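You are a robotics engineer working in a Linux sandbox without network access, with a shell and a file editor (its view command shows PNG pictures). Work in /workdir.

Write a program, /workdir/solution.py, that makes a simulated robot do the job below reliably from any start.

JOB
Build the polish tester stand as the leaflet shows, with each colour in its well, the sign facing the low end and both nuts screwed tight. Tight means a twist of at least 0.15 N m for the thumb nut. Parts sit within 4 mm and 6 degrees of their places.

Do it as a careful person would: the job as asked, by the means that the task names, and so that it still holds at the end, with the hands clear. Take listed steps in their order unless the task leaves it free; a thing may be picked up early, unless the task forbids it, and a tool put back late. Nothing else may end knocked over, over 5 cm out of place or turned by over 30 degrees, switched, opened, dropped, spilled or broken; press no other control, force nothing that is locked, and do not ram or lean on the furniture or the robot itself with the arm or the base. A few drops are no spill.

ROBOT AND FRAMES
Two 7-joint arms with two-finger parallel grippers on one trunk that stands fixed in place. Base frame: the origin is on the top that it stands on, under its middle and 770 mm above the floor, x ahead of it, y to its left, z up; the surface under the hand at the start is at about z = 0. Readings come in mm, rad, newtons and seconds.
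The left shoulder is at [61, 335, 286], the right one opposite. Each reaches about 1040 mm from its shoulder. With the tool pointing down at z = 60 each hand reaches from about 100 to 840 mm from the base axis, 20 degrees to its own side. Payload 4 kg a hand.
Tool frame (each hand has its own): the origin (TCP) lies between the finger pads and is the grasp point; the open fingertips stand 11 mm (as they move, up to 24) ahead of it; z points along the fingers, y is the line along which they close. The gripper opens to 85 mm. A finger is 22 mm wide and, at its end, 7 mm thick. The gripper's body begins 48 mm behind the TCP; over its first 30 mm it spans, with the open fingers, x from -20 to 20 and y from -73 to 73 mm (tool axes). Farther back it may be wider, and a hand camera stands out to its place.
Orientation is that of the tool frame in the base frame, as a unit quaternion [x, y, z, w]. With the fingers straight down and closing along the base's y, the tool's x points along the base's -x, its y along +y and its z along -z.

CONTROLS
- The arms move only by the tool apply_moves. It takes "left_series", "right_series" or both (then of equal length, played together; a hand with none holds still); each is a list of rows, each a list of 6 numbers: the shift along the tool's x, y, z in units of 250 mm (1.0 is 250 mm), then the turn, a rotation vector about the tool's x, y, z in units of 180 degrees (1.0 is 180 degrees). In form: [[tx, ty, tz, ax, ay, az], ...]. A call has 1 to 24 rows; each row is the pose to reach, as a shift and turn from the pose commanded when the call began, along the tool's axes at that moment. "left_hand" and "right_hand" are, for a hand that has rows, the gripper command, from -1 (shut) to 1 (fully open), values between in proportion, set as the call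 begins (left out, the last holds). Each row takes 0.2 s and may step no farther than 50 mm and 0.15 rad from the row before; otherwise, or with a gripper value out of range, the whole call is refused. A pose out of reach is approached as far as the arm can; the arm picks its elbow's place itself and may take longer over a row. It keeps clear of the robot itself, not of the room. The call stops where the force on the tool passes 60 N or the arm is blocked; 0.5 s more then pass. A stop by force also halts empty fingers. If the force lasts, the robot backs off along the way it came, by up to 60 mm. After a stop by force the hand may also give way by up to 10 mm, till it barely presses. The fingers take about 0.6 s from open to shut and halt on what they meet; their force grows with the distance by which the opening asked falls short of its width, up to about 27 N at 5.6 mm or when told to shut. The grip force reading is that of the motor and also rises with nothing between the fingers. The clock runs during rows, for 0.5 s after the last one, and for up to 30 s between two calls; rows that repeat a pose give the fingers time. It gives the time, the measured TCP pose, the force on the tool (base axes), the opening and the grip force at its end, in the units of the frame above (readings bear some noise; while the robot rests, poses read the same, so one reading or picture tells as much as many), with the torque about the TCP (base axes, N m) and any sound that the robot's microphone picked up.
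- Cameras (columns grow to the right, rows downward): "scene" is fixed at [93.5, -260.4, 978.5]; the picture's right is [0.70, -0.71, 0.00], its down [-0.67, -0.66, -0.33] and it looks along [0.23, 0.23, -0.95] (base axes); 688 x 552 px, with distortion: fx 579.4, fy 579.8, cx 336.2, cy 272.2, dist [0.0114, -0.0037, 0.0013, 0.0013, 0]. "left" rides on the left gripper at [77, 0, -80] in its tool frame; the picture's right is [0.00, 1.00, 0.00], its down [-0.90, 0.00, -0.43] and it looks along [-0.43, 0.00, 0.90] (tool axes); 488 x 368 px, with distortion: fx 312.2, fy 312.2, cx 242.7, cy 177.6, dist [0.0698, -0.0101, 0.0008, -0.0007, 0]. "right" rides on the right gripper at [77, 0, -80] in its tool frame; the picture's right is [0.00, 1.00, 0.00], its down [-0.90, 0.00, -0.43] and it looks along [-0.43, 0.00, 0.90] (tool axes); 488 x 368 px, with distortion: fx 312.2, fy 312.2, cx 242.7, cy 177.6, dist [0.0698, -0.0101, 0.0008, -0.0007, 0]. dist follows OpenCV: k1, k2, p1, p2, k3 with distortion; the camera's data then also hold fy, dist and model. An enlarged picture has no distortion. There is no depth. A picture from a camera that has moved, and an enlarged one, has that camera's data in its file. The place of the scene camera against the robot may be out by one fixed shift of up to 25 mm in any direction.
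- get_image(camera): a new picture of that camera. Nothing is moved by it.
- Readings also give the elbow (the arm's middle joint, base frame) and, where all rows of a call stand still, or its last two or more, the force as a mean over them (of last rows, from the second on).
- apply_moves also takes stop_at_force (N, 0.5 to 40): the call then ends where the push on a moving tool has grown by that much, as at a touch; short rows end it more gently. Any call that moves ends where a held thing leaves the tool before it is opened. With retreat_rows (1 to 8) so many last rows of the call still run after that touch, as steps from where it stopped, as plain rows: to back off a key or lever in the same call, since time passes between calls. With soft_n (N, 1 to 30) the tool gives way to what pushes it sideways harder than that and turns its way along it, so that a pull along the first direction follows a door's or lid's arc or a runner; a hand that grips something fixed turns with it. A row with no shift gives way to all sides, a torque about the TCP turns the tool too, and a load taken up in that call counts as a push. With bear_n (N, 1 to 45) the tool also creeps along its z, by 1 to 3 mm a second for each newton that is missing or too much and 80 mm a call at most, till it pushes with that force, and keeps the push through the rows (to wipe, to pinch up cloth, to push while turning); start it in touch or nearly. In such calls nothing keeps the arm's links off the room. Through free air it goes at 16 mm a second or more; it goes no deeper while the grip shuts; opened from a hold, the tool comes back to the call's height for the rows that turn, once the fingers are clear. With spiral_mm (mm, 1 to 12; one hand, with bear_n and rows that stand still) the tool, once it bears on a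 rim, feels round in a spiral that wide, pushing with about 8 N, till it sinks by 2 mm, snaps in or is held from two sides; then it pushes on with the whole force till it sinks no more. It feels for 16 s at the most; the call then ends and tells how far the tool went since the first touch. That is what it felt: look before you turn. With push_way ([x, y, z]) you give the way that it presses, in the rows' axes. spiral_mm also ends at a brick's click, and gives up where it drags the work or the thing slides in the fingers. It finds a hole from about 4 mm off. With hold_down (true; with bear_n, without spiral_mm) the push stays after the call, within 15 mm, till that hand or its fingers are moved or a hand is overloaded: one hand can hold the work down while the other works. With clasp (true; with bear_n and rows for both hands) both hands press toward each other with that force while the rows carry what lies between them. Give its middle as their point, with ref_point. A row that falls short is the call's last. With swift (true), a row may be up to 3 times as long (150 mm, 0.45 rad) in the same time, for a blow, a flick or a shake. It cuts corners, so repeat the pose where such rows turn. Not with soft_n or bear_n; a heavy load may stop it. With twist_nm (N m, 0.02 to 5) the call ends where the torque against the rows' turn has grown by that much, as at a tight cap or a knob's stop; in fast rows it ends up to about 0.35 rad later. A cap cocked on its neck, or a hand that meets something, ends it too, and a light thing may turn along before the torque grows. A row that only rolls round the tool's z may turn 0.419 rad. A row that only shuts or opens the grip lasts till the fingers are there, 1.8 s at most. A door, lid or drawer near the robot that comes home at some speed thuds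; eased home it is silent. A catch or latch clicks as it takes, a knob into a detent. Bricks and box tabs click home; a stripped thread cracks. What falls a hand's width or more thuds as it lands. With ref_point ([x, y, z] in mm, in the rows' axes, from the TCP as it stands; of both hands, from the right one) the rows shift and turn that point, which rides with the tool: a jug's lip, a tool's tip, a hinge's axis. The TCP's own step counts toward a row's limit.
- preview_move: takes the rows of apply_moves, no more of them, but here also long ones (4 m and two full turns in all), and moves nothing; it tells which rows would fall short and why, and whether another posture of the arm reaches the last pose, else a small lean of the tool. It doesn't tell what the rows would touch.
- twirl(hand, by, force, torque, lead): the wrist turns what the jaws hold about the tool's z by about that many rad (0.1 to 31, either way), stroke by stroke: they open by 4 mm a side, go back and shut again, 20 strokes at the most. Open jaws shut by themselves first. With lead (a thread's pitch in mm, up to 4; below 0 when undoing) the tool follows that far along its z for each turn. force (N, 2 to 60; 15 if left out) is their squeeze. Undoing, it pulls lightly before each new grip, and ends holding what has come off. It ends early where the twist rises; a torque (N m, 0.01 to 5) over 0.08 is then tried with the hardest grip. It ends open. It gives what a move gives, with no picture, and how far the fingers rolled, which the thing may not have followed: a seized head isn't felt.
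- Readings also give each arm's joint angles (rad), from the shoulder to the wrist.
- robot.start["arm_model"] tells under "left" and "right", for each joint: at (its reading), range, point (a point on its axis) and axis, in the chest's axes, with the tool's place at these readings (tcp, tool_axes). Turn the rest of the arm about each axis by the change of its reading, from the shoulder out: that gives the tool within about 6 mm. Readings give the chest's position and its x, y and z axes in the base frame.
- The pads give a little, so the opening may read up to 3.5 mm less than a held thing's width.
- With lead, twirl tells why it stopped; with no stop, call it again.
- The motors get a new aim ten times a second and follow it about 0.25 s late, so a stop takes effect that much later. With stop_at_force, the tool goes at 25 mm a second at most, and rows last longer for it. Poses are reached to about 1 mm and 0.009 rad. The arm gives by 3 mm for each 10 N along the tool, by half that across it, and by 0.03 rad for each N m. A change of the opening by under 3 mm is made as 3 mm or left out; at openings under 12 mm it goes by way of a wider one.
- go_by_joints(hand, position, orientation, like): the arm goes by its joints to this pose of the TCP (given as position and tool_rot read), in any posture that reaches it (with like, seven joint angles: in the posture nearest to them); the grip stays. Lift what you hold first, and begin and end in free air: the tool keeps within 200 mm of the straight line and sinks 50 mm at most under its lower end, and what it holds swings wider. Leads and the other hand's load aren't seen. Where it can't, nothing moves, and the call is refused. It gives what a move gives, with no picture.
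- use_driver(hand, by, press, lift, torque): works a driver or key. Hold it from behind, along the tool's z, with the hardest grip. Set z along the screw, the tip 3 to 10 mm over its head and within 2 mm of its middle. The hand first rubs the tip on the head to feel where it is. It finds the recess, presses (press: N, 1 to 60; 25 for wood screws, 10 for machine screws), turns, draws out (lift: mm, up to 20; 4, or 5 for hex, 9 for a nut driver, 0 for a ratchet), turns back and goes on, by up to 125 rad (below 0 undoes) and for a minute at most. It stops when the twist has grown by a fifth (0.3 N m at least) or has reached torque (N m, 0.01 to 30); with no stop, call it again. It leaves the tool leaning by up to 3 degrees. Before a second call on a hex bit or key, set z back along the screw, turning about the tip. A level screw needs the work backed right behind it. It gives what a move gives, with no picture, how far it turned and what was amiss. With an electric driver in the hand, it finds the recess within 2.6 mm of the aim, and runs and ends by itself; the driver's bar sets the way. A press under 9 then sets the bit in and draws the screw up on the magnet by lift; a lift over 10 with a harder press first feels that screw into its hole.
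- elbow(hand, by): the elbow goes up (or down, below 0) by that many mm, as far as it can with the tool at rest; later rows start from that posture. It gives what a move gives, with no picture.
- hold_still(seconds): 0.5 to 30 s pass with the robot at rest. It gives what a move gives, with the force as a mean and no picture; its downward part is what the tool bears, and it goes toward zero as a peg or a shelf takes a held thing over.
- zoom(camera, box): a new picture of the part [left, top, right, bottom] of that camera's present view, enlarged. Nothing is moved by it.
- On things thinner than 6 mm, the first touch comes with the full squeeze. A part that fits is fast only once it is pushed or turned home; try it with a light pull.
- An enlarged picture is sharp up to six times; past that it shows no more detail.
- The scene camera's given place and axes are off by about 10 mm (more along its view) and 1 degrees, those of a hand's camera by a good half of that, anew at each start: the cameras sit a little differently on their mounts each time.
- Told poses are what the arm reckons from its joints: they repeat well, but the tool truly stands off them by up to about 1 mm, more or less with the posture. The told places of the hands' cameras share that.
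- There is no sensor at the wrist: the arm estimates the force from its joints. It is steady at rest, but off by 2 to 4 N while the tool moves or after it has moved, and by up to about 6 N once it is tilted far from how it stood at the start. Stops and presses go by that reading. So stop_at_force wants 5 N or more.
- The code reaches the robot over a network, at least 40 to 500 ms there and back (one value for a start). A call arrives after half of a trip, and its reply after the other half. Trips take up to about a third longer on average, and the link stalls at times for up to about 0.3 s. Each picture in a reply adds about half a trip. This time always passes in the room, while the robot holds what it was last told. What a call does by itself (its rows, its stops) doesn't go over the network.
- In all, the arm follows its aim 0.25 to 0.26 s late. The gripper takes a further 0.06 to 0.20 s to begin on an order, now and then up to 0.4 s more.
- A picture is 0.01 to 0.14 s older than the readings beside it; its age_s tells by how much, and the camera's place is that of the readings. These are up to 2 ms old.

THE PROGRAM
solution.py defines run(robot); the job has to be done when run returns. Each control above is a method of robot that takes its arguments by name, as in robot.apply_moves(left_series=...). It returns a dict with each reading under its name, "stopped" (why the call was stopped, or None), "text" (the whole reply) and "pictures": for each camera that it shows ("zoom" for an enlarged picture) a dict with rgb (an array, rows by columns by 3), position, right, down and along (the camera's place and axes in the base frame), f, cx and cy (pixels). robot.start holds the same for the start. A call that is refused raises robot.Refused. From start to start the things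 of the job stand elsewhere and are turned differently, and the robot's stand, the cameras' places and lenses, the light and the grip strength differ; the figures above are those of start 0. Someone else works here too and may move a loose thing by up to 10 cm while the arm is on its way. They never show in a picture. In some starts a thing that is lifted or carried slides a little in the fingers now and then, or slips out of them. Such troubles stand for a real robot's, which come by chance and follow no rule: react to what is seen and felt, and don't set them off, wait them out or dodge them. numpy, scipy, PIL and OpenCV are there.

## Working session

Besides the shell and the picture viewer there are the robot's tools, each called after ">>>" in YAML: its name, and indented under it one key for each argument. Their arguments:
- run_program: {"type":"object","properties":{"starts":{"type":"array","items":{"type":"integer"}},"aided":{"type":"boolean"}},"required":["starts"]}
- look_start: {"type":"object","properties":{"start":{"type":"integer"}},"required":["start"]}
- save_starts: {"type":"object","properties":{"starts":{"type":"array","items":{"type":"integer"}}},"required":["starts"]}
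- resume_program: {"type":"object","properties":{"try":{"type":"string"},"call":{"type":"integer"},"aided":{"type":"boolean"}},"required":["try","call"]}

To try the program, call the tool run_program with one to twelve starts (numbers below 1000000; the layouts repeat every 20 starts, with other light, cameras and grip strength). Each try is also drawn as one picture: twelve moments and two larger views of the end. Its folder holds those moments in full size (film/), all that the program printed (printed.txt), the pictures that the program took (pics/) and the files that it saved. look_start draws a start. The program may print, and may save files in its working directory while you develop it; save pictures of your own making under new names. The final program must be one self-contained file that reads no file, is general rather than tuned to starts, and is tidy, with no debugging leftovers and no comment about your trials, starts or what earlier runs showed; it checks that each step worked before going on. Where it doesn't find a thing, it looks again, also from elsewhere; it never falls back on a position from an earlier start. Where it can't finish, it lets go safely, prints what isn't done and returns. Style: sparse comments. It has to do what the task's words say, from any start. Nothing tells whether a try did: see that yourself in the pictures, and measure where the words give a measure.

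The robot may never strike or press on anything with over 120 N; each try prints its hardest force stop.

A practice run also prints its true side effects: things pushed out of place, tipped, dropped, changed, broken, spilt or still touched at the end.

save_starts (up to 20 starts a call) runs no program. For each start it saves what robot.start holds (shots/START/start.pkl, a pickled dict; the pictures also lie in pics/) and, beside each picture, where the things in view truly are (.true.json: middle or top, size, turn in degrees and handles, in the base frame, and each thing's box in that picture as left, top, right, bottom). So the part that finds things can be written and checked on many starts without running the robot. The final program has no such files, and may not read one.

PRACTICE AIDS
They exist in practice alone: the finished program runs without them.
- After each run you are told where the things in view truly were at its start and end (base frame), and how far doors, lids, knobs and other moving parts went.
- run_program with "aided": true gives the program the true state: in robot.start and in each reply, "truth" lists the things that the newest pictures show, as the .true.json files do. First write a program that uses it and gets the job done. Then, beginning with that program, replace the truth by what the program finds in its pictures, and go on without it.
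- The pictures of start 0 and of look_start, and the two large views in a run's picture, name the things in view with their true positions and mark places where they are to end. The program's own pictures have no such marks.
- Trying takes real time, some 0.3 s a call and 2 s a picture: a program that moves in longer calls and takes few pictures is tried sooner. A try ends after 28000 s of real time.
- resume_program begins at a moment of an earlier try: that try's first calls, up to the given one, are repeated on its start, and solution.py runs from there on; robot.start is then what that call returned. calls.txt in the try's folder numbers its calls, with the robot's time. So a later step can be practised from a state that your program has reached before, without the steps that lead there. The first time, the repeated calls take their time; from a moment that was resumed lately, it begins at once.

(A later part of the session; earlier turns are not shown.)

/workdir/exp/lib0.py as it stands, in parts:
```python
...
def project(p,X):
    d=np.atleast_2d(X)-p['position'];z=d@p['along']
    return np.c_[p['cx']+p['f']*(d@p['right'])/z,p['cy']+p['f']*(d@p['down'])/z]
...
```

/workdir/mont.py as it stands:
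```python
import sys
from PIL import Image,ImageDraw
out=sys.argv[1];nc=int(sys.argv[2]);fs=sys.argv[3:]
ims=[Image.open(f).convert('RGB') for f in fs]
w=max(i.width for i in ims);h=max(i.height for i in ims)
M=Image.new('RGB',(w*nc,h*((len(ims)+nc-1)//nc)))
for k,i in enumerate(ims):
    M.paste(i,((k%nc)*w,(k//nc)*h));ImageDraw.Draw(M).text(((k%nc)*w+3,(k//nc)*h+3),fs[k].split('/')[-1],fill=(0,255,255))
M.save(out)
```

>>> run_program:
  starts: [7]

```text
start 7: the program ran to its end; ended at 139 s after 61 calls; force stops 0; side effects: none; picture: runs/005_start7/film.png
truly, at the start (base frame, mm): tester stand base middle [326.0, 51.0, 14.0], turned 24.0 degrees; stepped side middle [363.0, -278.0, 93.0], turned -88.0 degrees; well tray middle [197.0, 318.0, 16.0], turned -91.0 degrees; stepped side middle [365.0, -333.0, 93.0], turned -88.0 degrees; well tray middle [271.0, 317.0, 16.0], turned -91.0 degrees; notched brace middle [341.0, 315.0, 26.0], turned -91.0 degrees; header sign middle [412.0, 313.0, 36.0], turned -91.0 degrees; red polish tester middle [327.0, -243.0, 44.0], turned -167.0 degrees; orange polish tester middle [251.0, -207.0, 44.0], turned 113.0 degrees; yellow polish tester middle [444.0, -194.0, 44.0], turned 144.0 degrees; green polish tester middle [290.0, -155.0, 44.0], turned 14.0 degrees; blue polish tester middle [228.0, -153.0, 44.0], turned -88.0 degrees; purple polish tester middle [432.0, -138.0, 44.0], turned 120.0 degrees; thumb nut middle [226.0, -268.0, 18.0], turned -99.0 degrees; thumb nut middle [230.0, -338.0, 18.0], turned -88.0 degrees; leaflet middle [596.0, 58.0, 133.0], turned -89.0 degrees
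truly, at the end (base frame, mm): tester stand base middle [326.0, 51.0, 14.0], turned 24.0 degrees; stepped side middle [363.0, -278.0, 93.0], turned -88.0 degrees; well tray middle [197.0, 318.0, 16.0], turned -91.0 degrees; stepped side middle [365.0, -333.0, 93.0], turned -88.0 degrees; well tray middle [271.0, 317.0, 16.0], turned -91.0 degrees; notched brace middle [341.0, 315.0, 26.0], turned -91.0 degrees; header sign middle [412.0, 314.0, 36.0], turned -91.0 degrees; red polish tester middle [327.0, -243.0, 44.0], turned -167.0 degrees; orange polish tester middle [251.0, -207.0, 44.0], turned 113.0 degrees; yellow polish tester middle [444.0, -194.0, 44.0], turned 144.0 degrees; green polish tester middle [290.0, -155.0, 44.0], turned 14.0 degrees; blue polish tester middle [228.0, -153.0, 44.0], turned -88.0 degrees; purple polish tester middle [432.0, -138.0, 44.0], turned 120.0 degrees; thumb nut middle [226.0, -268.0, 18.0], turned -99.0 degrees; thumb nut middle [230.0, -338.0, 18.0], turned -88.0 degrees; polish board middle [322.0, -239.0, 10.0], turned -88.0 degrees
4, 2.025, 0.003, 0.752, -0.113] F [-0.9, -1.7, -1.1] gap 29.4 None [] 1.7s
right t 126.4 p [ 420.3 -275.6  139.8] err [ 0.3  0.4 -0.2] [ 0.11  0.   -0.06] q [0.134, 0.365, -0.014, 2.026, 0.005, 0.752, -0.113] F [-0.8, -1.9, -1.0] gap 9.9 None [] 4.1s
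grip 9.9 35.0
right t 128.0 p [ 420.3 -275.8  280.4] err [0.3 0.2 0.4] [ 0.23  0.   -0.06] q [0.129, 0.168, -0.016, 1.763, 0.0, 1.211, -0.108] F [1.2, -1.1, -2.0] gap 9.9 None [] 3.2s
jump right True t 130.6 [ 0.84  0.49  0.    1.23  0.    1.42 -0.2 ] [0.829, 0.494, -0.017, 1.225, 0.009, 1.422, -0.204] [-0.2  0.1 -0.1] None 5.4s
jump right True t 133.3 [ 0.15  0.17  0.    1.76  0.    1.21 -0.11] [0.197, 0.164, 0.059, 1.77, -0.009, 1.206, -0.103] [ 0.1  0.  -0.1] None 5.1s
right t 134.5 p [ 419.9 -276.3  164.6] err [-0.1 -0.3 -0.4] [-0.12  0.23  0.05] q [0.138, 0.316, -0.01, 1.993, 0.009, 0.829, -0.12] F [0.6, 0.0, -1.8] gap 9.9 None [] 3.8s
right t 136.6 p [ 420.3 -275.7  139.6] err [0.3 0.3 1.6] [-0.11 -0.    0.17] q [0.14, 0.363, -0.01, 2.026, 0.009, 0.75, -0.122] F [-0.3, -1.8, 0.0] gap 9.9 stopped in row 1 (right hand): the force on the tool changed by as much as was asked; the commanded pose now lies on the row's line, as far along as the tool got [] 4.4s
t: 136.6
left_position: [400.4, 479.9, 300.0]
left_tool_rot: [1.0, -0.001, 0.0, 0.002]
left_ft_force: [1.0, 1.4, -2.2]
left_torque: [-0.14, 0.02, 0.09]
left_finger_gap: 25.1
left_grasp_force: 0.1
left_joint angles: [-0.4, 0.171, 0.026, 1.693, -0.009, 1.279, 0.429]
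left_elbow: [123.9, 362.9, 699.9]
right_position: [420.3, -275.7, 139.6]
right_tool_rot: [1.0, 0.016, 0.0, 0.001]
right_ft_force: [-0.3, -1.8, 0.0]
right_torque: [0.19, 0.06, 0.19]
right_finger_gap: 9.9
right_grasp_force: 35.1
right_joint angles: [0.14, 0.363, -0.01, 2.026, 0.009, 0.75, -0.122]
right_elbow: [208.9, -315.0, 679.1]
right joints allow a turn about the tool's z of: [4.189, -4.363]
chest position: [-0.2, -0.1, 285.7]
chest axes: [[1.0, 0.0, 0.0], [0.0, 1.0, 0.0], [0.0, 0.0, 1.0]]
stopped in row 1 (right hand): the force on the tool changed by as much as was asked; the commanded pose now lies on the row's line, as far along as the tool got
right t 138.0 p [ 420.3 -275.7  139.6] err [0. 0. 0.] [-0. -0.  0.] q [0.14, 0.363, -0.01, 2.026, 0.009, 0.75, -0.122] F [0.1, -2.0, -0.3] gap 30.1 None [] 2.4s
grip 30.1 0.1
right t 139.4 p [ 419.  -276.5  280.4] err [-1.  -0.5  0.4] [-0.    0.23  0.05] q [0.134, 0.162, -0.012, 1.77, 0.003, 1.206, -0.113] F [0.1, -0.9, -2.8] gap 30.1 None [] 1.8s
```

```bash
cd /workdir; ls runs/005*/pics/*.png
```

```text
runs/005_start7/pics/000_left.png
runs/005_start7/pics/000_right.png
runs/005_start7/pics/000_scene.png
runs/005_start7/pics/011_zoom.png
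runs/005_start7/pics/027_zoom.png
runs/005_start7/pics/030_zoom.png
runs/005_start7/pics/046_zoom.png
runs/005_start7/pics/048_zoom.png
runs/005_start7/pics/058_zoom.png
runs/005_start7/pics/060_zoom.png
runs/005_start7/pics/063_zoom.png
runs/005_start7/pics/071_right.png
runs/005_start7/pics/073_zoom.png
```

```bash
cd /workdir
python3 mont.py tmp/a.png 2 runs/005_start7/pics/{011,027,030,046,048,073}_zoom.png;python3 mont.py tmp/b.png 2 runs/005_start7/pics/{058,060,063}_zoom.png runs/005_start7/pics/071_right.png; grep -E "^grip|stopped in" runs/005_start7/printed.txt | cut -c1-100
```

```text
grip 8.1 35.0
left t 33.3 p [340.8 314.9  45.6] err [-0.2 -0.1 13.6] [ 0.08 -0.24 -0.19] q [0.049, 0.485, -0.005, 
stopped in row 1 (left hand): the force on the tool changed by as much as was asked; the commanded p
grip 30.1 0.0
grip 8.1 35.0
grip 30.1 0.1
grip 0.0 25.0
grip 64.5 0.1
grip 25.1 0.0
grip 9.9 35.0
right t 136.6 p [ 420.3 -275.7  139.6] err [0.3 0.3 1.6] [-0.11 -0.    0.17] q [0.14, 0.363, -0.01, 
stopped in row 1 (right hand): the force on the tool changed by as much as was asked; the commanded 
grip 30.1 0.1
```

View /workdir/tmp/a.png

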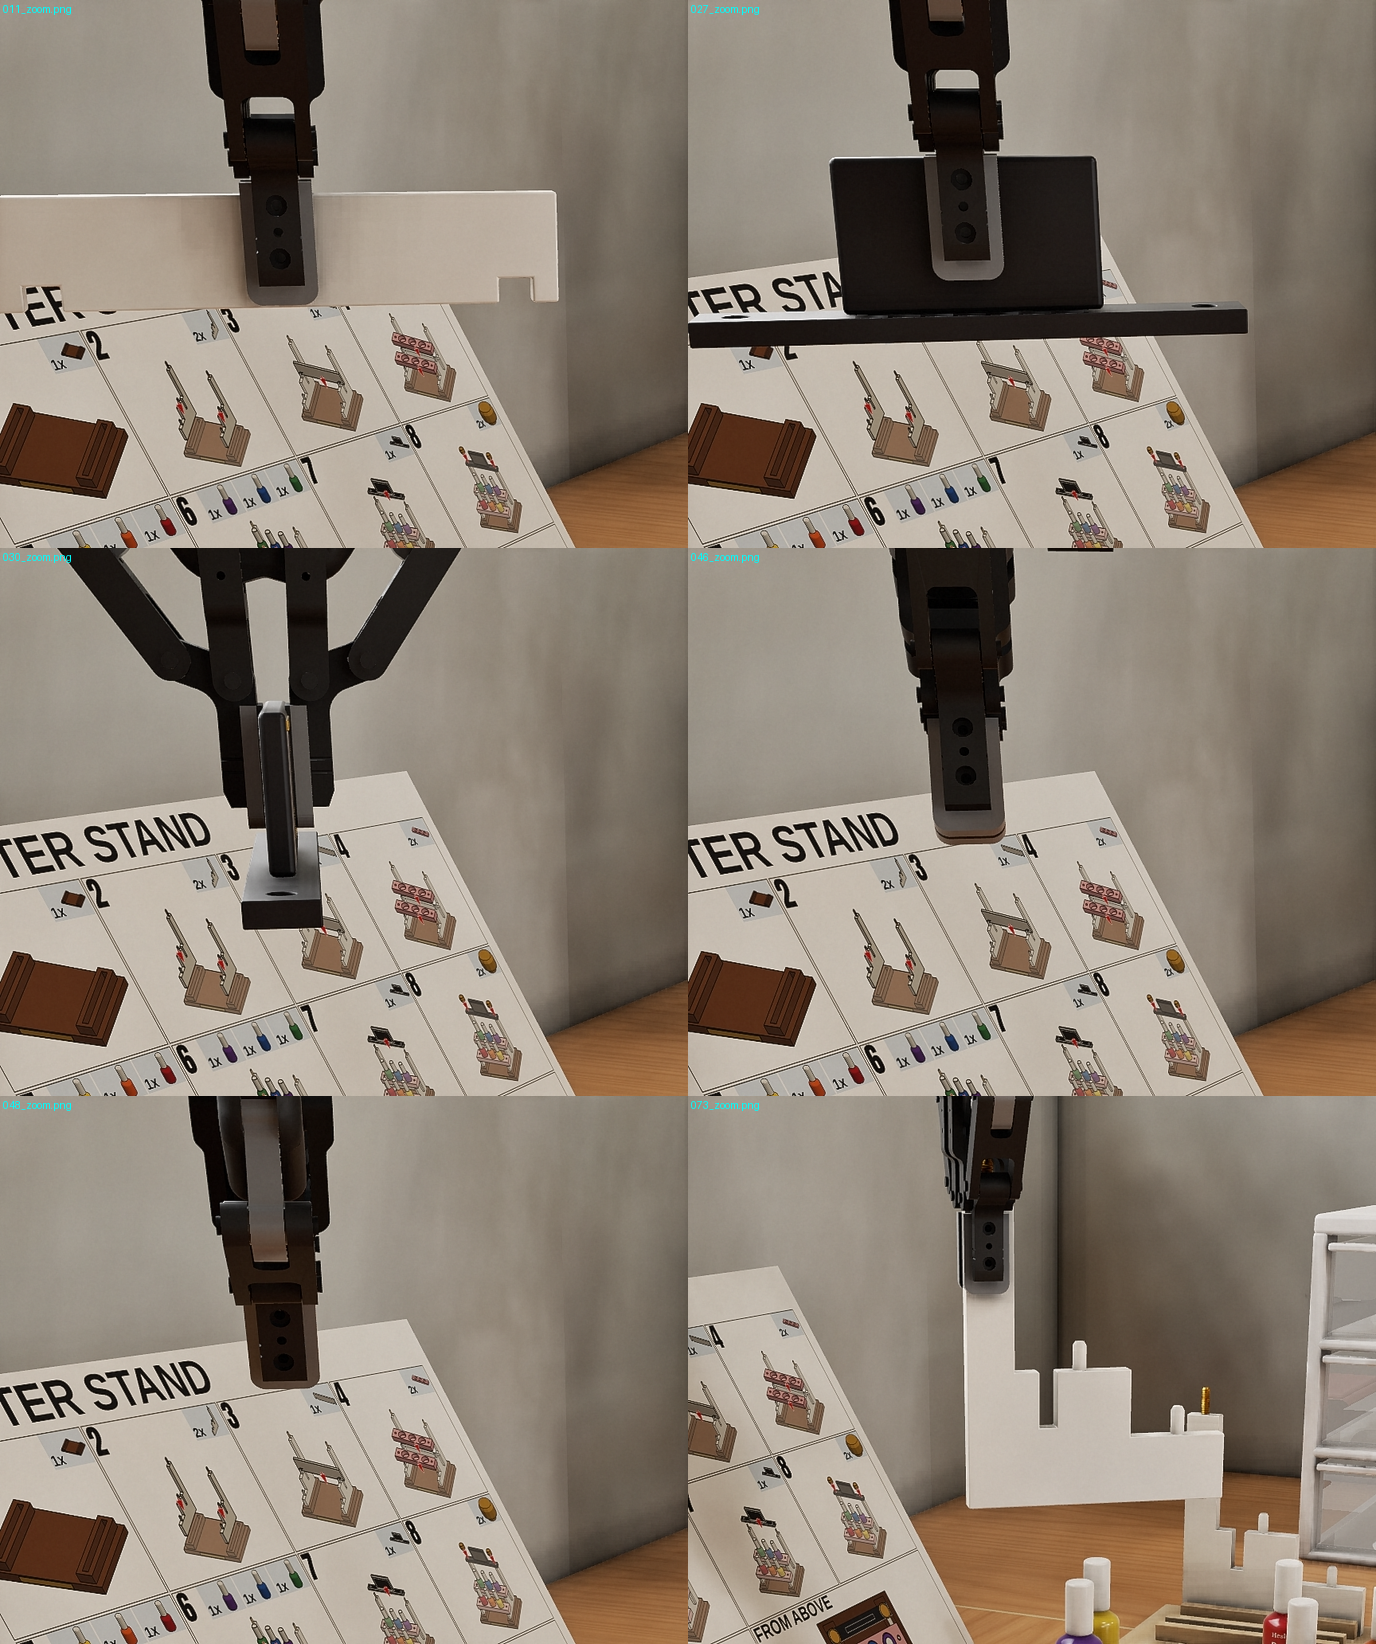

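View /workdir/tmp/b.png

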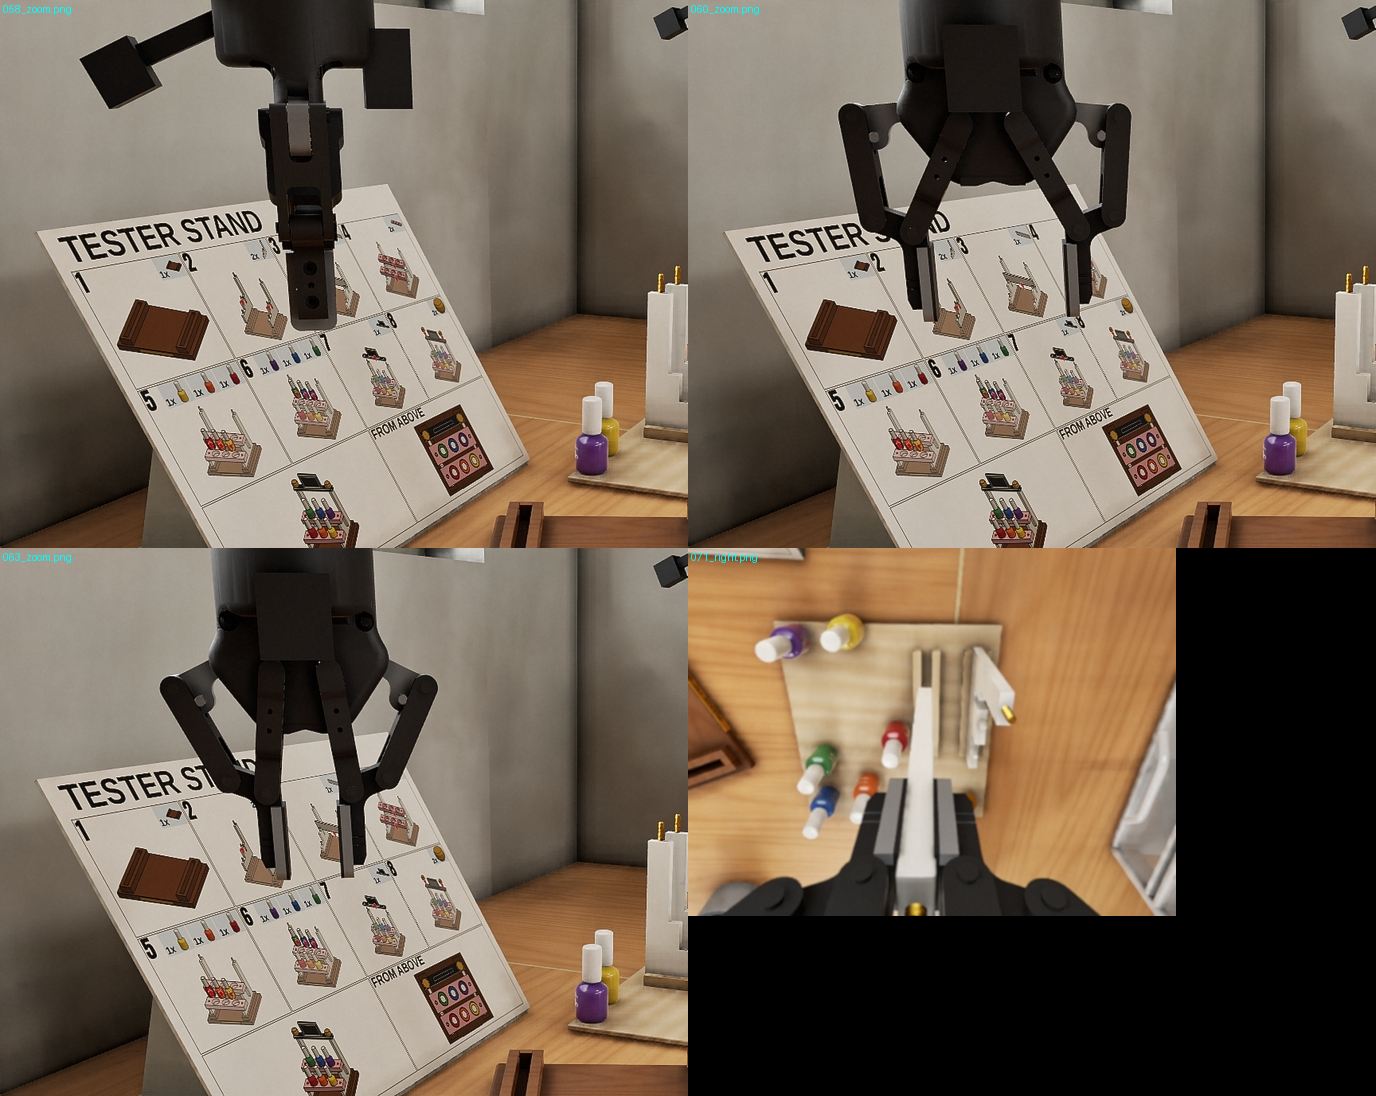

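```bash
cd /workdir; grep -E "^(grip|left t|right t|jump|stopped)" runs/005_start7/printed.txt | cut -c1-230 | sed 's/ q \[[^]]*\]//' | sed -n 1,48p
```

```text
jump right True t 6.8 [-0.34  0.13  0.    1.67  0.    1.34  0.34] [-0.384, 0.133, -0.045, 1.674, 0.003, 1.337, 0.339] [-0.3  0.   0.1] None 8.7s
jump left True t 10.0 [ 0.05 -0.02  0.    1.98  0.    1.19  1.54] [-0.047, -0.023, -0.096, 1.976, 0.0, 1.189, 1.543] [ 0.  -0.2  0. ] None 5.7s
left t 11.6 p [340.7 314.5  74. ] err [-0.3 -0.5  0. ] [-0.08 -0.08 -0.03] F [0.2, 1.8, -1.2] gap 30.1 None [] 2.2s
left t 12.8 p [341.1 314.9  34. ] err [ 0.1 -0.1  0. ] [ 0.08 -0.08 -0.03] F [0.6, -0.3, -0.7] gap 30.1 None [] 1.6s
left t 14.2 p [341.1 314.8  34.2] err [ 0.1 -0.2  0.2] [ 0.08 -0.08 -0.03] F [1.1, 0.3, -0.8] gap 8.1 None [] 3.8s
grip 8.1 35.0
left t 16.0 p [340.5 315.1 280.2] err [-0.5  0.1  0.2] [ 0.08  0.08 -0.03] F [0.8, 1.3, -2.2] gap 8.1 None [] 4.2s
jump left True t 23.0 [-0.    0.04  0.    1.81  0.    1.29 -0.64] [-0.009, 0.042, -0.003, 1.813, -0.002, 1.283, -0.635] [0.  0.2 0.1] None 14.5s
jump left True t 30.2 [ 0.05 -0.02  0.    1.98  0.    1.19  1.54] [0.002, -0.024, -0.047, 1.976, 0.0, 1.187, 1.536] [ 0.3 -0.2  0.1] None 14.3s
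left t 31.8 p [340.5 315.1  58.4] err [-0.5  0.1 -0.6] [ 0.16 -0.33 -0.19] F [1.7, 1.7, -0.6] gap 8.1 None [] 4.3s
left t 33.3 p [340.8 314.9  45.6] err [-0.2 -0.1 13.6] [ 0.08 -0.24 -0.19] F [0.3, 2.0, -2.2] gap 8.1 stopped in row 1 (left hand): the force on the tool changed by as much as w
stopped in row 1 (left hand): the force on the tool changed by as much as was asked; the commanded pose now lies on the row's line, as far along as the tool got
left t 34.5 p [340.8 314.9  45.7] err [0.  0.  0.1] [-0. -0.  0.] F [0.4, 1.9, -1.6] gap 30.1 None [] 1.8s
grip 30.1 0.0
left t 36.4 p [341.  316.4 280. ] err [0.  1.4 0. ] [ 0.16  0.16 -0.11] F [-0.1, 1.9, -1.1] gap 30.1 None [] 2.0s
jump left True t 37.6 [0.04 0.14 0.   1.8  0.   1.2  1.54] [0.005, 0.145, -0.044, 1.792, 0.005, 1.208, 1.538] [ 0.5 -0.2 -0.2] None 2.5s
left t 39.2 p [411.5 313.   91.9] err [-0.5  0.  -0.1] [-0.16  0.   -0.19] F [0.9, 1.9, -0.2] gap 30.1 None [] 2.2s
left t 40.4 p [411.9 313.1  52.3] err [-0.1  0.1  0.3] [-0.16  0.   -0.03] F [0.3, 0.8, -0.3] gap 30.1 None [] 1.8s
left t 41.8 p [411.9 312.8  51.5] err [-0.1 -0.2 -0.5] [ 0.    0.   -0.03] F [-0.3, 0.6, -0.7] gap 8.1 None [] 2.4s
grip 8.1 35.0
left t 43.6 p [411.8 313.1 280.3] err [-0.2  0.1  0.3] [ 0.    0.16 -0.11] F [2.4, 2.5, -2.4] gap 8.1 None [] 5.2s
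jump left True t 50.7 [-0.    0.04  0.    1.79  0.    1.31 -0.64] [0.089, 0.037, 0.099, 1.794, -0.007, 1.311, -0.625] [ 0.3  0.1 -0.1] None 13.1s
jump left True t 56.2 [-0.    0.04  0.    1.79  0.    1.31  0.94] [0.047, 0.035, 0.054, 1.798, -0.002, 1.306, 0.934] [ 0.   0.4 -0.5] None 10.8s
jump left True t 58.9 [0.04 0.14 0.   1.8  0.   1.2  1.54] [0.042, 0.141, -0.007, 1.798, 0.003, 1.204, 1.534] [-0.4 -0.5 -0.1] None 4.8s
left t 60.5 p [412.1 312.8  76.8] err [ 0.1 -0.2 -0.2] [-0.   -0.32 -0.35] F [0.8, 0.9, -1.4] gap 8.1 None [] 3.1s
left t 62.2 p [412.5 313.6  51.4] err [0.5 0.6 1.4] [ 0.16 -0.   -0.19] F [0.7, 1.6, 0.9] gap 8.1 None [] 3.5s
left t 63.8 p [412.1 313.3  51.4] err [0.1 0.3 1.4] [-0.   -0.16 -0.19] F [0.0, 1.1, -0.7] gap 30.1 None [] 3.8s
grip 30.1 0.1
left t 66.5 p [412.2 311.8 279.2] err [ 0.2 -1.2 -0.8] [ 0.    0.   -0.11] F [-0.4, 1.4, -1.5] gap 30.1 None [] 3.3s
jump left True t 68.9 [ 0.05 -0.2   0.    2.12  0.    1.22  1.53] [0.052, -0.201, 0.0, 2.124, -0.002, 1.218, 1.534] [0.  0.2 0.4] None 3.4s
left t 72.2 p [271.2 316.9  85.4] err [ 0.2 -0.1 19.4] [-0.16 -0.16 -0.19] F [0.7, 0.6, -1.6] gap 63.9 None [] 6.1s
left t 75.5 p [272.8 316.7  70.3] err [ 1.8 -0.3 44.3] [-0.25 -0.24 -0.03] F [0.6, 2.3, -0.9] gap 63.9 None [] 4.3s
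left t 77.2 p [273.1 317.1  70.2] err [ 0.3  0.4 -0.1] [-0.08  0.24  0.  ] F [1.1, 1.6, -2.3] gap 0.0 None [] 3.2s
grip 0.0 25.0
left t 79.0 p [271.3 318.2 280.9] err [0.3 1.2 0.9] [0.   0.16 0.13] F [0.9, 2.6, -1.7] gap 0.0 None [] 2.9s
jump left True t 85.3 [ 0.28  0.31  0.    1.6   0.3   1.64 -0.96] [0.26, 0.316, -0.026, 1.595, 0.298, 1.644, -0.965] [-0.5  0.2 -0.3] None 9.1s
jump left True t 89.2 [-0.48 -0.07  0.    2.04 -0.55  1.14  0.07] [-0.463, -0.07, 0.017, 2.047, -0.546, 1.138, 0.068] [-0.1  0.   0.1] None 5.3s
jump left True t 94.4 [ 0.05 -0.2   0.    2.12  0.    1.22  1.53] [0.04, -0.201, -0.009, 2.124, -0.005, 1.218, 1.538] [-0.3 -0.1  0. ] None 7.0s
left t 100.2 p [272.7 316.6  70.8] err [ 1.7 -0.4 19.8] [-0.49 -0.16 -0.03] F [0.6, 1.5, -2.3] gap 0.0 None [] 9.6s
left t 101.0 p [273.9 316.8  65.2] err [ 2.9 -0.2 41.2] [-0.57 -0.08 -0.03] F [2.0, 0.4, -0.2] gap 0.0 None [] 2.5s
left t 102.6 p [273.8 316.6  65.3] err [-0.1 -0.2  0.1] [0.08 0.08 0.  ] F [2.3, 0.5, 0.3] gap 64.5 None [] 1.9s
grip 64.5 0.1
left t 104.5 p [270.9 317.  280.4] err [-0.1  0.   0.4] [0.24 0.08 0.13] F [0.5, 1.9, -1.2] gap 64.5 None [] 2.4s
jump left True t 110.8 [-0.    0.09  0.    1.93  0.    1.13 -0.64] [-0.073, 0.086, -0.077, 1.93, 0.007, 1.122, -0.646] [0.2 0.2 0.4] None 8.2s
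jump left True t 116.3 [-0.    0.09  0.    1.93  0.    1.13  0.94] [-0.045, 0.086, -0.042, 1.932, 0.0, 1.121, 0.935] [ 0.1 -0.1 -0.4] None 6.4s
left t 117.9 p [380.1 329.9 259.5] err [ 0.1 -0.1 -0.5] [-0.05  0.15  0.  ] F [-0.3, 2.4, -1.8] gap 25.1 None [] 2.0s
grip 25.1 0.0
jump left True t 120.4 [-0.42  0.17  0.    1.7   0.    1.28  0.42] [-0.401, 0.171, 0.026, 1.693, -0.01, 1.281, 0.431] [0.3 0.5 0. ] None 3.2s
```

```bash
cd /workdir
cat > tmp/rect.py <<'E'
exec(open('exp/lib0.py').read())
import json,cv2
def load(f):
    p=json.load(open(f+'.json'));p={k:(np.array(v) if isinstance(v,list) else v) for k,v in p.items()};p['rgb']=cv2.imread(f+'.png');return p
def rectify(p,O,U,V,ur,vr,s=5,grid=10):
    u=np.arange(ur[0],ur[1],1/s);v=np.arange(vr[1],vr[0],-1/s);uu,vv=np.meshgrid(u,v)
    X=np.array(O)+uu.reshape(-1,1)*U+vv.reshape(-1,1)*V;m=project(p,X).astype(np.float32).reshape(len(v),len(u),2)
    im=cv2.remap(p['rgb'],m[...,0],m[...,1],cv2.INTER_CUBIC);raw=im.copy()
    for a in np.arange(np.ceil(ur[0]/grid)*grid,ur[1],grid):
        x=int(round((a-ur[0])*s));cv2.putText(im,'%d'%a,(x-8,12),0,.35,(255,255,0))
        for b in np.arange(np.ceil(vr[0]/grid)*grid,vr[1],grid):
            y=int(round((vr[1]-b)*s));cv2.drawMarker(im,(x,y),(255,0,0),cv2.MARKER_CROSS,5);cv2.putText(im,'%d'%b,(0,y+4),0,.35,(255,255,0))
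    return im,raw,u,v
def edges(raw,u,v,row=None,col=None,th=6):
    g=raw.astype(float)
    if row is not None: i=np.argmin(abs(v-row));l=g[i-2:i+3].mean(0);c=u
    else: i=np.argmin(abs(u-col));l=g[:,i-2:i+3].mean(1);c=v
    d=np.linalg.norm(np.gradient(cv2.GaussianBlur(l,(1,5),1),axis=0),axis=1)
    return [(round(float(c[k]+(c[1]-c[0])*.5*(d[k-1]-d[k+1])/(d[k-1]-2*d[k]+d[k+1])),1),int(d[k])) for k in range(1,len(d)-1) if d[k]>th and d[k]>d[k-1] and d[k]>=d[k+1]]
E
cat > tmp/t.py <<'E'
exec(open('tmp/rect.py').read())
az=np.arctan2(330-806.8,380-25)
U=np.array([np.cos(az+np.pi/2),np.sin(az+np.pi/2),0]);Z=np.array([0,0,1.]);N=np.array([np.cos(az),np.sin(az),0])
p=load('runs/005_start7/pics/073_zoom')
im,raw,u,v=rectify(p,np.array([400,50,300-132])-5*N,U,Z,(-140,30),(-20,180));cv2.imwrite('tmp/a.png',im)
for r in(10,30,45,55,65,72,78,90):print('row',r,edges(raw,u,v,row=r))
for c in(-120,-110,-100,-85,-70,-52,-45,-35,-25,0):print('col',c,edges(raw,u,v,col=c))
p=load('runs/005_start7/pics/011_zoom')
im,raw,u,v=rectify(p,np.array([380,330,308-26])-4*N,U,Z,(-100,100),(-20,60));cv2.imwrite('tmp/b.png',im)
for r in(3,20):print('row',r,edges(raw,u,v,row=r,th=4))
for c in(-78,-50,50,73):print('col',c,edges(raw,u,v,col=c,th=4))
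p=load('runs/005_start7/pics/027_zoom')
im2,raw,u,v=rectify(p,np.array([380,330,316-44])-4*N,U,Z,(-100,100),(-20,70));cv2.imwrite('tmp/b.png',np.r_[im,im2])
for r in(2,20):print('row',r,edges(raw,u,v,row=r,th=4))
for c in(-60,-30,30,60):print('col',c,edges(raw,u,v,col=c,th=3))
E
python3 tmp/t.py; python3 mont.py tmp/a.png 2 tmp/a.png tmp/b.png
```

```text
row 10 [(-97.2, 46), (-79.1, 8), (-78.3, 47), (-77.2, 6)]
row 30 [(-99.2, 8), (-98.1, 99), (-97.3, 22)]
row 45 [(-98.1, 86), (-97.3, 15)]
row 55 [(-139.8, 10), (-97.3, 72), (-96.5, 14), (-79.4, 10), (-78.3, 68), (-76.9, 65), (-76.0, 14), (-70.5, 23), (-69.6, 68), (-68.7, 13), (-49.8, 13), (-49.0, 77), (-48.0, 11), (-11.5, 31), (-10.6, 21), (-9.8, 11), (-5.3, 7), (-3.1, 7), (-2.1, 32), (-1.2, 10)]
row 65 [(-139.8, 7), (-90.0, 10), (-89.4, 8), (-88.4, 9), (-87.1, 50), (-85.8, 54), (-84.8, 8), (-50.0, 6), (-48.9, 68), (-48.1, 9), (-11.5, 23), (-10.2, 11), (-9.1, 53), (-8.2, 6), (-2.1, 62), (-1.2, 16)]
row 72 [(-89.8, 6), (-88.9, 32), (-88.2, 19), (-87.3, 34), (-86.1, 57), (-50.0, 12), (-49.0, 67), (-48.1, 13), (-11.6, 23), (-10.8, 9), (-10.2, 10), (-9.1, 54), (-8.2, 7), (-2.2, 64), (-1.3, 16)]
row 78 [(-49.9, 14), (-49.0, 70), (-48.0, 17), (-11.5, 13), (-10.1, 11), (-9.1, 62), (-8.1, 7), (-2.2, 63), (-1.3, 14)]
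row 90 [(-139.7, 8), (-26.8, 9), (-25.9, 64), (-24.9, 10), (-19.7, 23), (-18.8, 80), (-17.9, 13), (-11.0, 8), (10.1, 58), (11.1, 9)]
col -120 [(27.2, 6), (26.4, 16), (7.8, 7), (6.6, 44), (-3.3, 6), (-4.1, 17), (-5.1, 15)]
col -110 [(27.5, 11)]
col -100 [(28.8, 13), (0.8, 10), (-0.3, 36), (-1.2, 11), (-2.0, 25), (-2.8, 14)]
col -85 [(60.6, 10), (59.7, 63), (57.9, 15), (50.3, 19), (48.2, 9), (15.8, 17)]
col -70 [(62.1, 36), (53.4, 6), (50.9, 7), (49.2, 13), (47.8, 6), (15.2, 51), (14.2, 6), (0.4, 6), (-6.6, 6), (-7.4, 6), (-14.4, 6), (-15.3, 7)]
col -52 [(50.2, 75), (49.3, 7), (48.3, 8), (47.6, 7), (15.1, 49), (-12.6, 7)]
col -45 [(84.4, 7), (83.4, 83), (82.6, 15), (81.3, 7), (16.0, 6), (15.1, 56), (-3.6, 6), (-16.1, 6)]
col -35 [(84.2, 13), (83.2, 79), (82.4, 21), (81.2, 6), (15.0, 51), (-11.0, 6), (-11.8, 6), (-12.5, 7), (-13.3, 43), (-17.5, 6)]
col -25 [(95.9, 37), (82.5, 10), (81.8, 24), (81.2, 10), (15.0, 50), (14.0, 6), (-0.5, 6), (-13.4, 6), (-14.5, 18)]
col 0 [(82.9, 74), (81.9, 13), (14.8, 52), (-9.2, 6)]
row 3 [(-70.3, 5), (-35.0, 37), (-32.6, 19), (-32.0, 19), (-23.8, 35), (-23.2, 37), (-15.6, 24), (-14.5, 22), (-13.6, 43), (-0.4, 28), (0.6, 28), (34.4, 98), (35.6, 58), (36.3, 55), (37.3, 70), (38.7, 20), (40.9, 30), (41.8, 12), (42.6, 17), (43.1, 48), (49.9, 9), (79.0, 31), (80.9, 19), (82.1, 12), (82.7, 26), (83.3, 19), (83.9, 7), (85.3, 9), (86.8, 6)]
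row 20 [(-70.2, 4), (-68.0, 57), (-67.3, 12), (7.1, 5), (8.9, 31), (13.0, 36), (27.2, 15), (31.0, 19), (32.1, 6), (33.3, 5), (34.7, 4)]
col -78 []
col -50 [(44.1, 54), (43.4, 26), (17.2, 19)]
col 50 [(44.8, 5), (44.1, 56), (43.4, 65), (9.5, 13), (9.0, 29), (8.4, 54), (7.9, 40), (7.2, 4)]
col 73 [(44.8, 5), (44.1, 61), (43.4, 43), (9.6, 4), (8.8, 82), (8.0, 106), (4.8, 54), (4.2, 56), (3.6, 5), (-18.9, 9)]
row 2 [(-70.3, 4), (-40.3, 27), (-37.9, 15), (-37.2, 16), (-29.6, 20), (-29.0, 4), (-28.4, 17), (-27.5, 16), (-26.3, 23), (-24.3, 5), (-23.3, 5), (-22.4, 11), (-21.3, 24), (-19.6, 30), (-18.6, 49), (-18.0, 14), (-17.1, 8), (-16.6, 11), (-16.1, 34), (-15.6, 19), (-15.0, 22), (-14.5, 18), (-14.0, 50), (-5.4, 29), (-4.5, 24), (4.6, 26), (5.2, 11), (5.8, 19), (6.9, 38), (14.8, 30), (15.4, 17), (16.0, 24), (16.6, 10), (17.2, 28), (17.8, 15), (18.4, 37), (32.8, 26), (33.9, 26), (57.3, 66), (58.0, 81), (58.8, 4), (77.2, 4), (77.8, 32), (79.1, 26), (79.5, 6), (88.2, 34), (89.2, 45), (89.8, 86), (90.8, 69), (91.4, 72), (92.6, 8)]
row 20 [(-70.2, 5), (-31.7, 30), (-29.3, 14), (-28.7, 13), (-21.6, 114), (-20.8, 17), (-20.0, 13), (59.5, 101), (60.8, 4), (61.6, 59), (63.2, 75), (65.5, 88), (67.1, 90), (68.0, 5), (70.8, 103), (71.6, 5), (72.8, 58), (75.9, 50), (77.8, 78), (82.8, 4), (83.8, 63), (85.8, 65), (88.4, 85), (90.2, 92), (91.0, 5), (92.6, 22), (94.2, 16), (95.8, 18), (97.1, 20), (99.2, 95)]
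col -60 [(19.2, 11), (17.8, 3), (16.6, 49), (9.4, 4), (8.6, 64)]
col -30 [(23.6, 12), (19.8, 4), (19.1, 33), (17.1, 3), (16.5, 59), (8.5, 100), (7.8, 8), (1.5, 6), (0.2, 4), (-1.6, 13), (-2.3, 22), (-2.9, 6), (-4.0, 8), (-5.4, 9), (-8.8, 3), (-10.4, 3), (-11.5, 5), (-12.5, 58), (-13.2, 6), (-14.1, 3), (-14.6, 42), (-15.6, 19), (-16.0, 42), (-16.6, 5)]
col 30 [(66.4, 100), (65.7, 59), (64.8, 61), (64.2, 5), (30.4, 3), (28.9, 26), (18.7, 5), (17.1, 18), (16.6, 13), (16.0, 17), (8.3, 103), (7.7, 9), (-4.0, 8), (-5.0, 10), (-6.0, 8), (-6.8, 7), (-7.5, 9)]
col 60 [(63.9, 5), (63.0, 10), (61.6, 3), (55.5, 3), (52.7, 3), (42.9, 3), (42.0, 3), (36.7, 3), (34.9, 30), (34.2, 4), (33.0, 4), (30.5, 4), (27.9, 6), (26.6, 56), (25.2, 26), (24.5, 23), (22.9, 90), (22.2, 6), (20.4, 3), (18.8, 15), (18.0, 5), (16.1, 98), (8.3, 92), (7.5, 5)]
```

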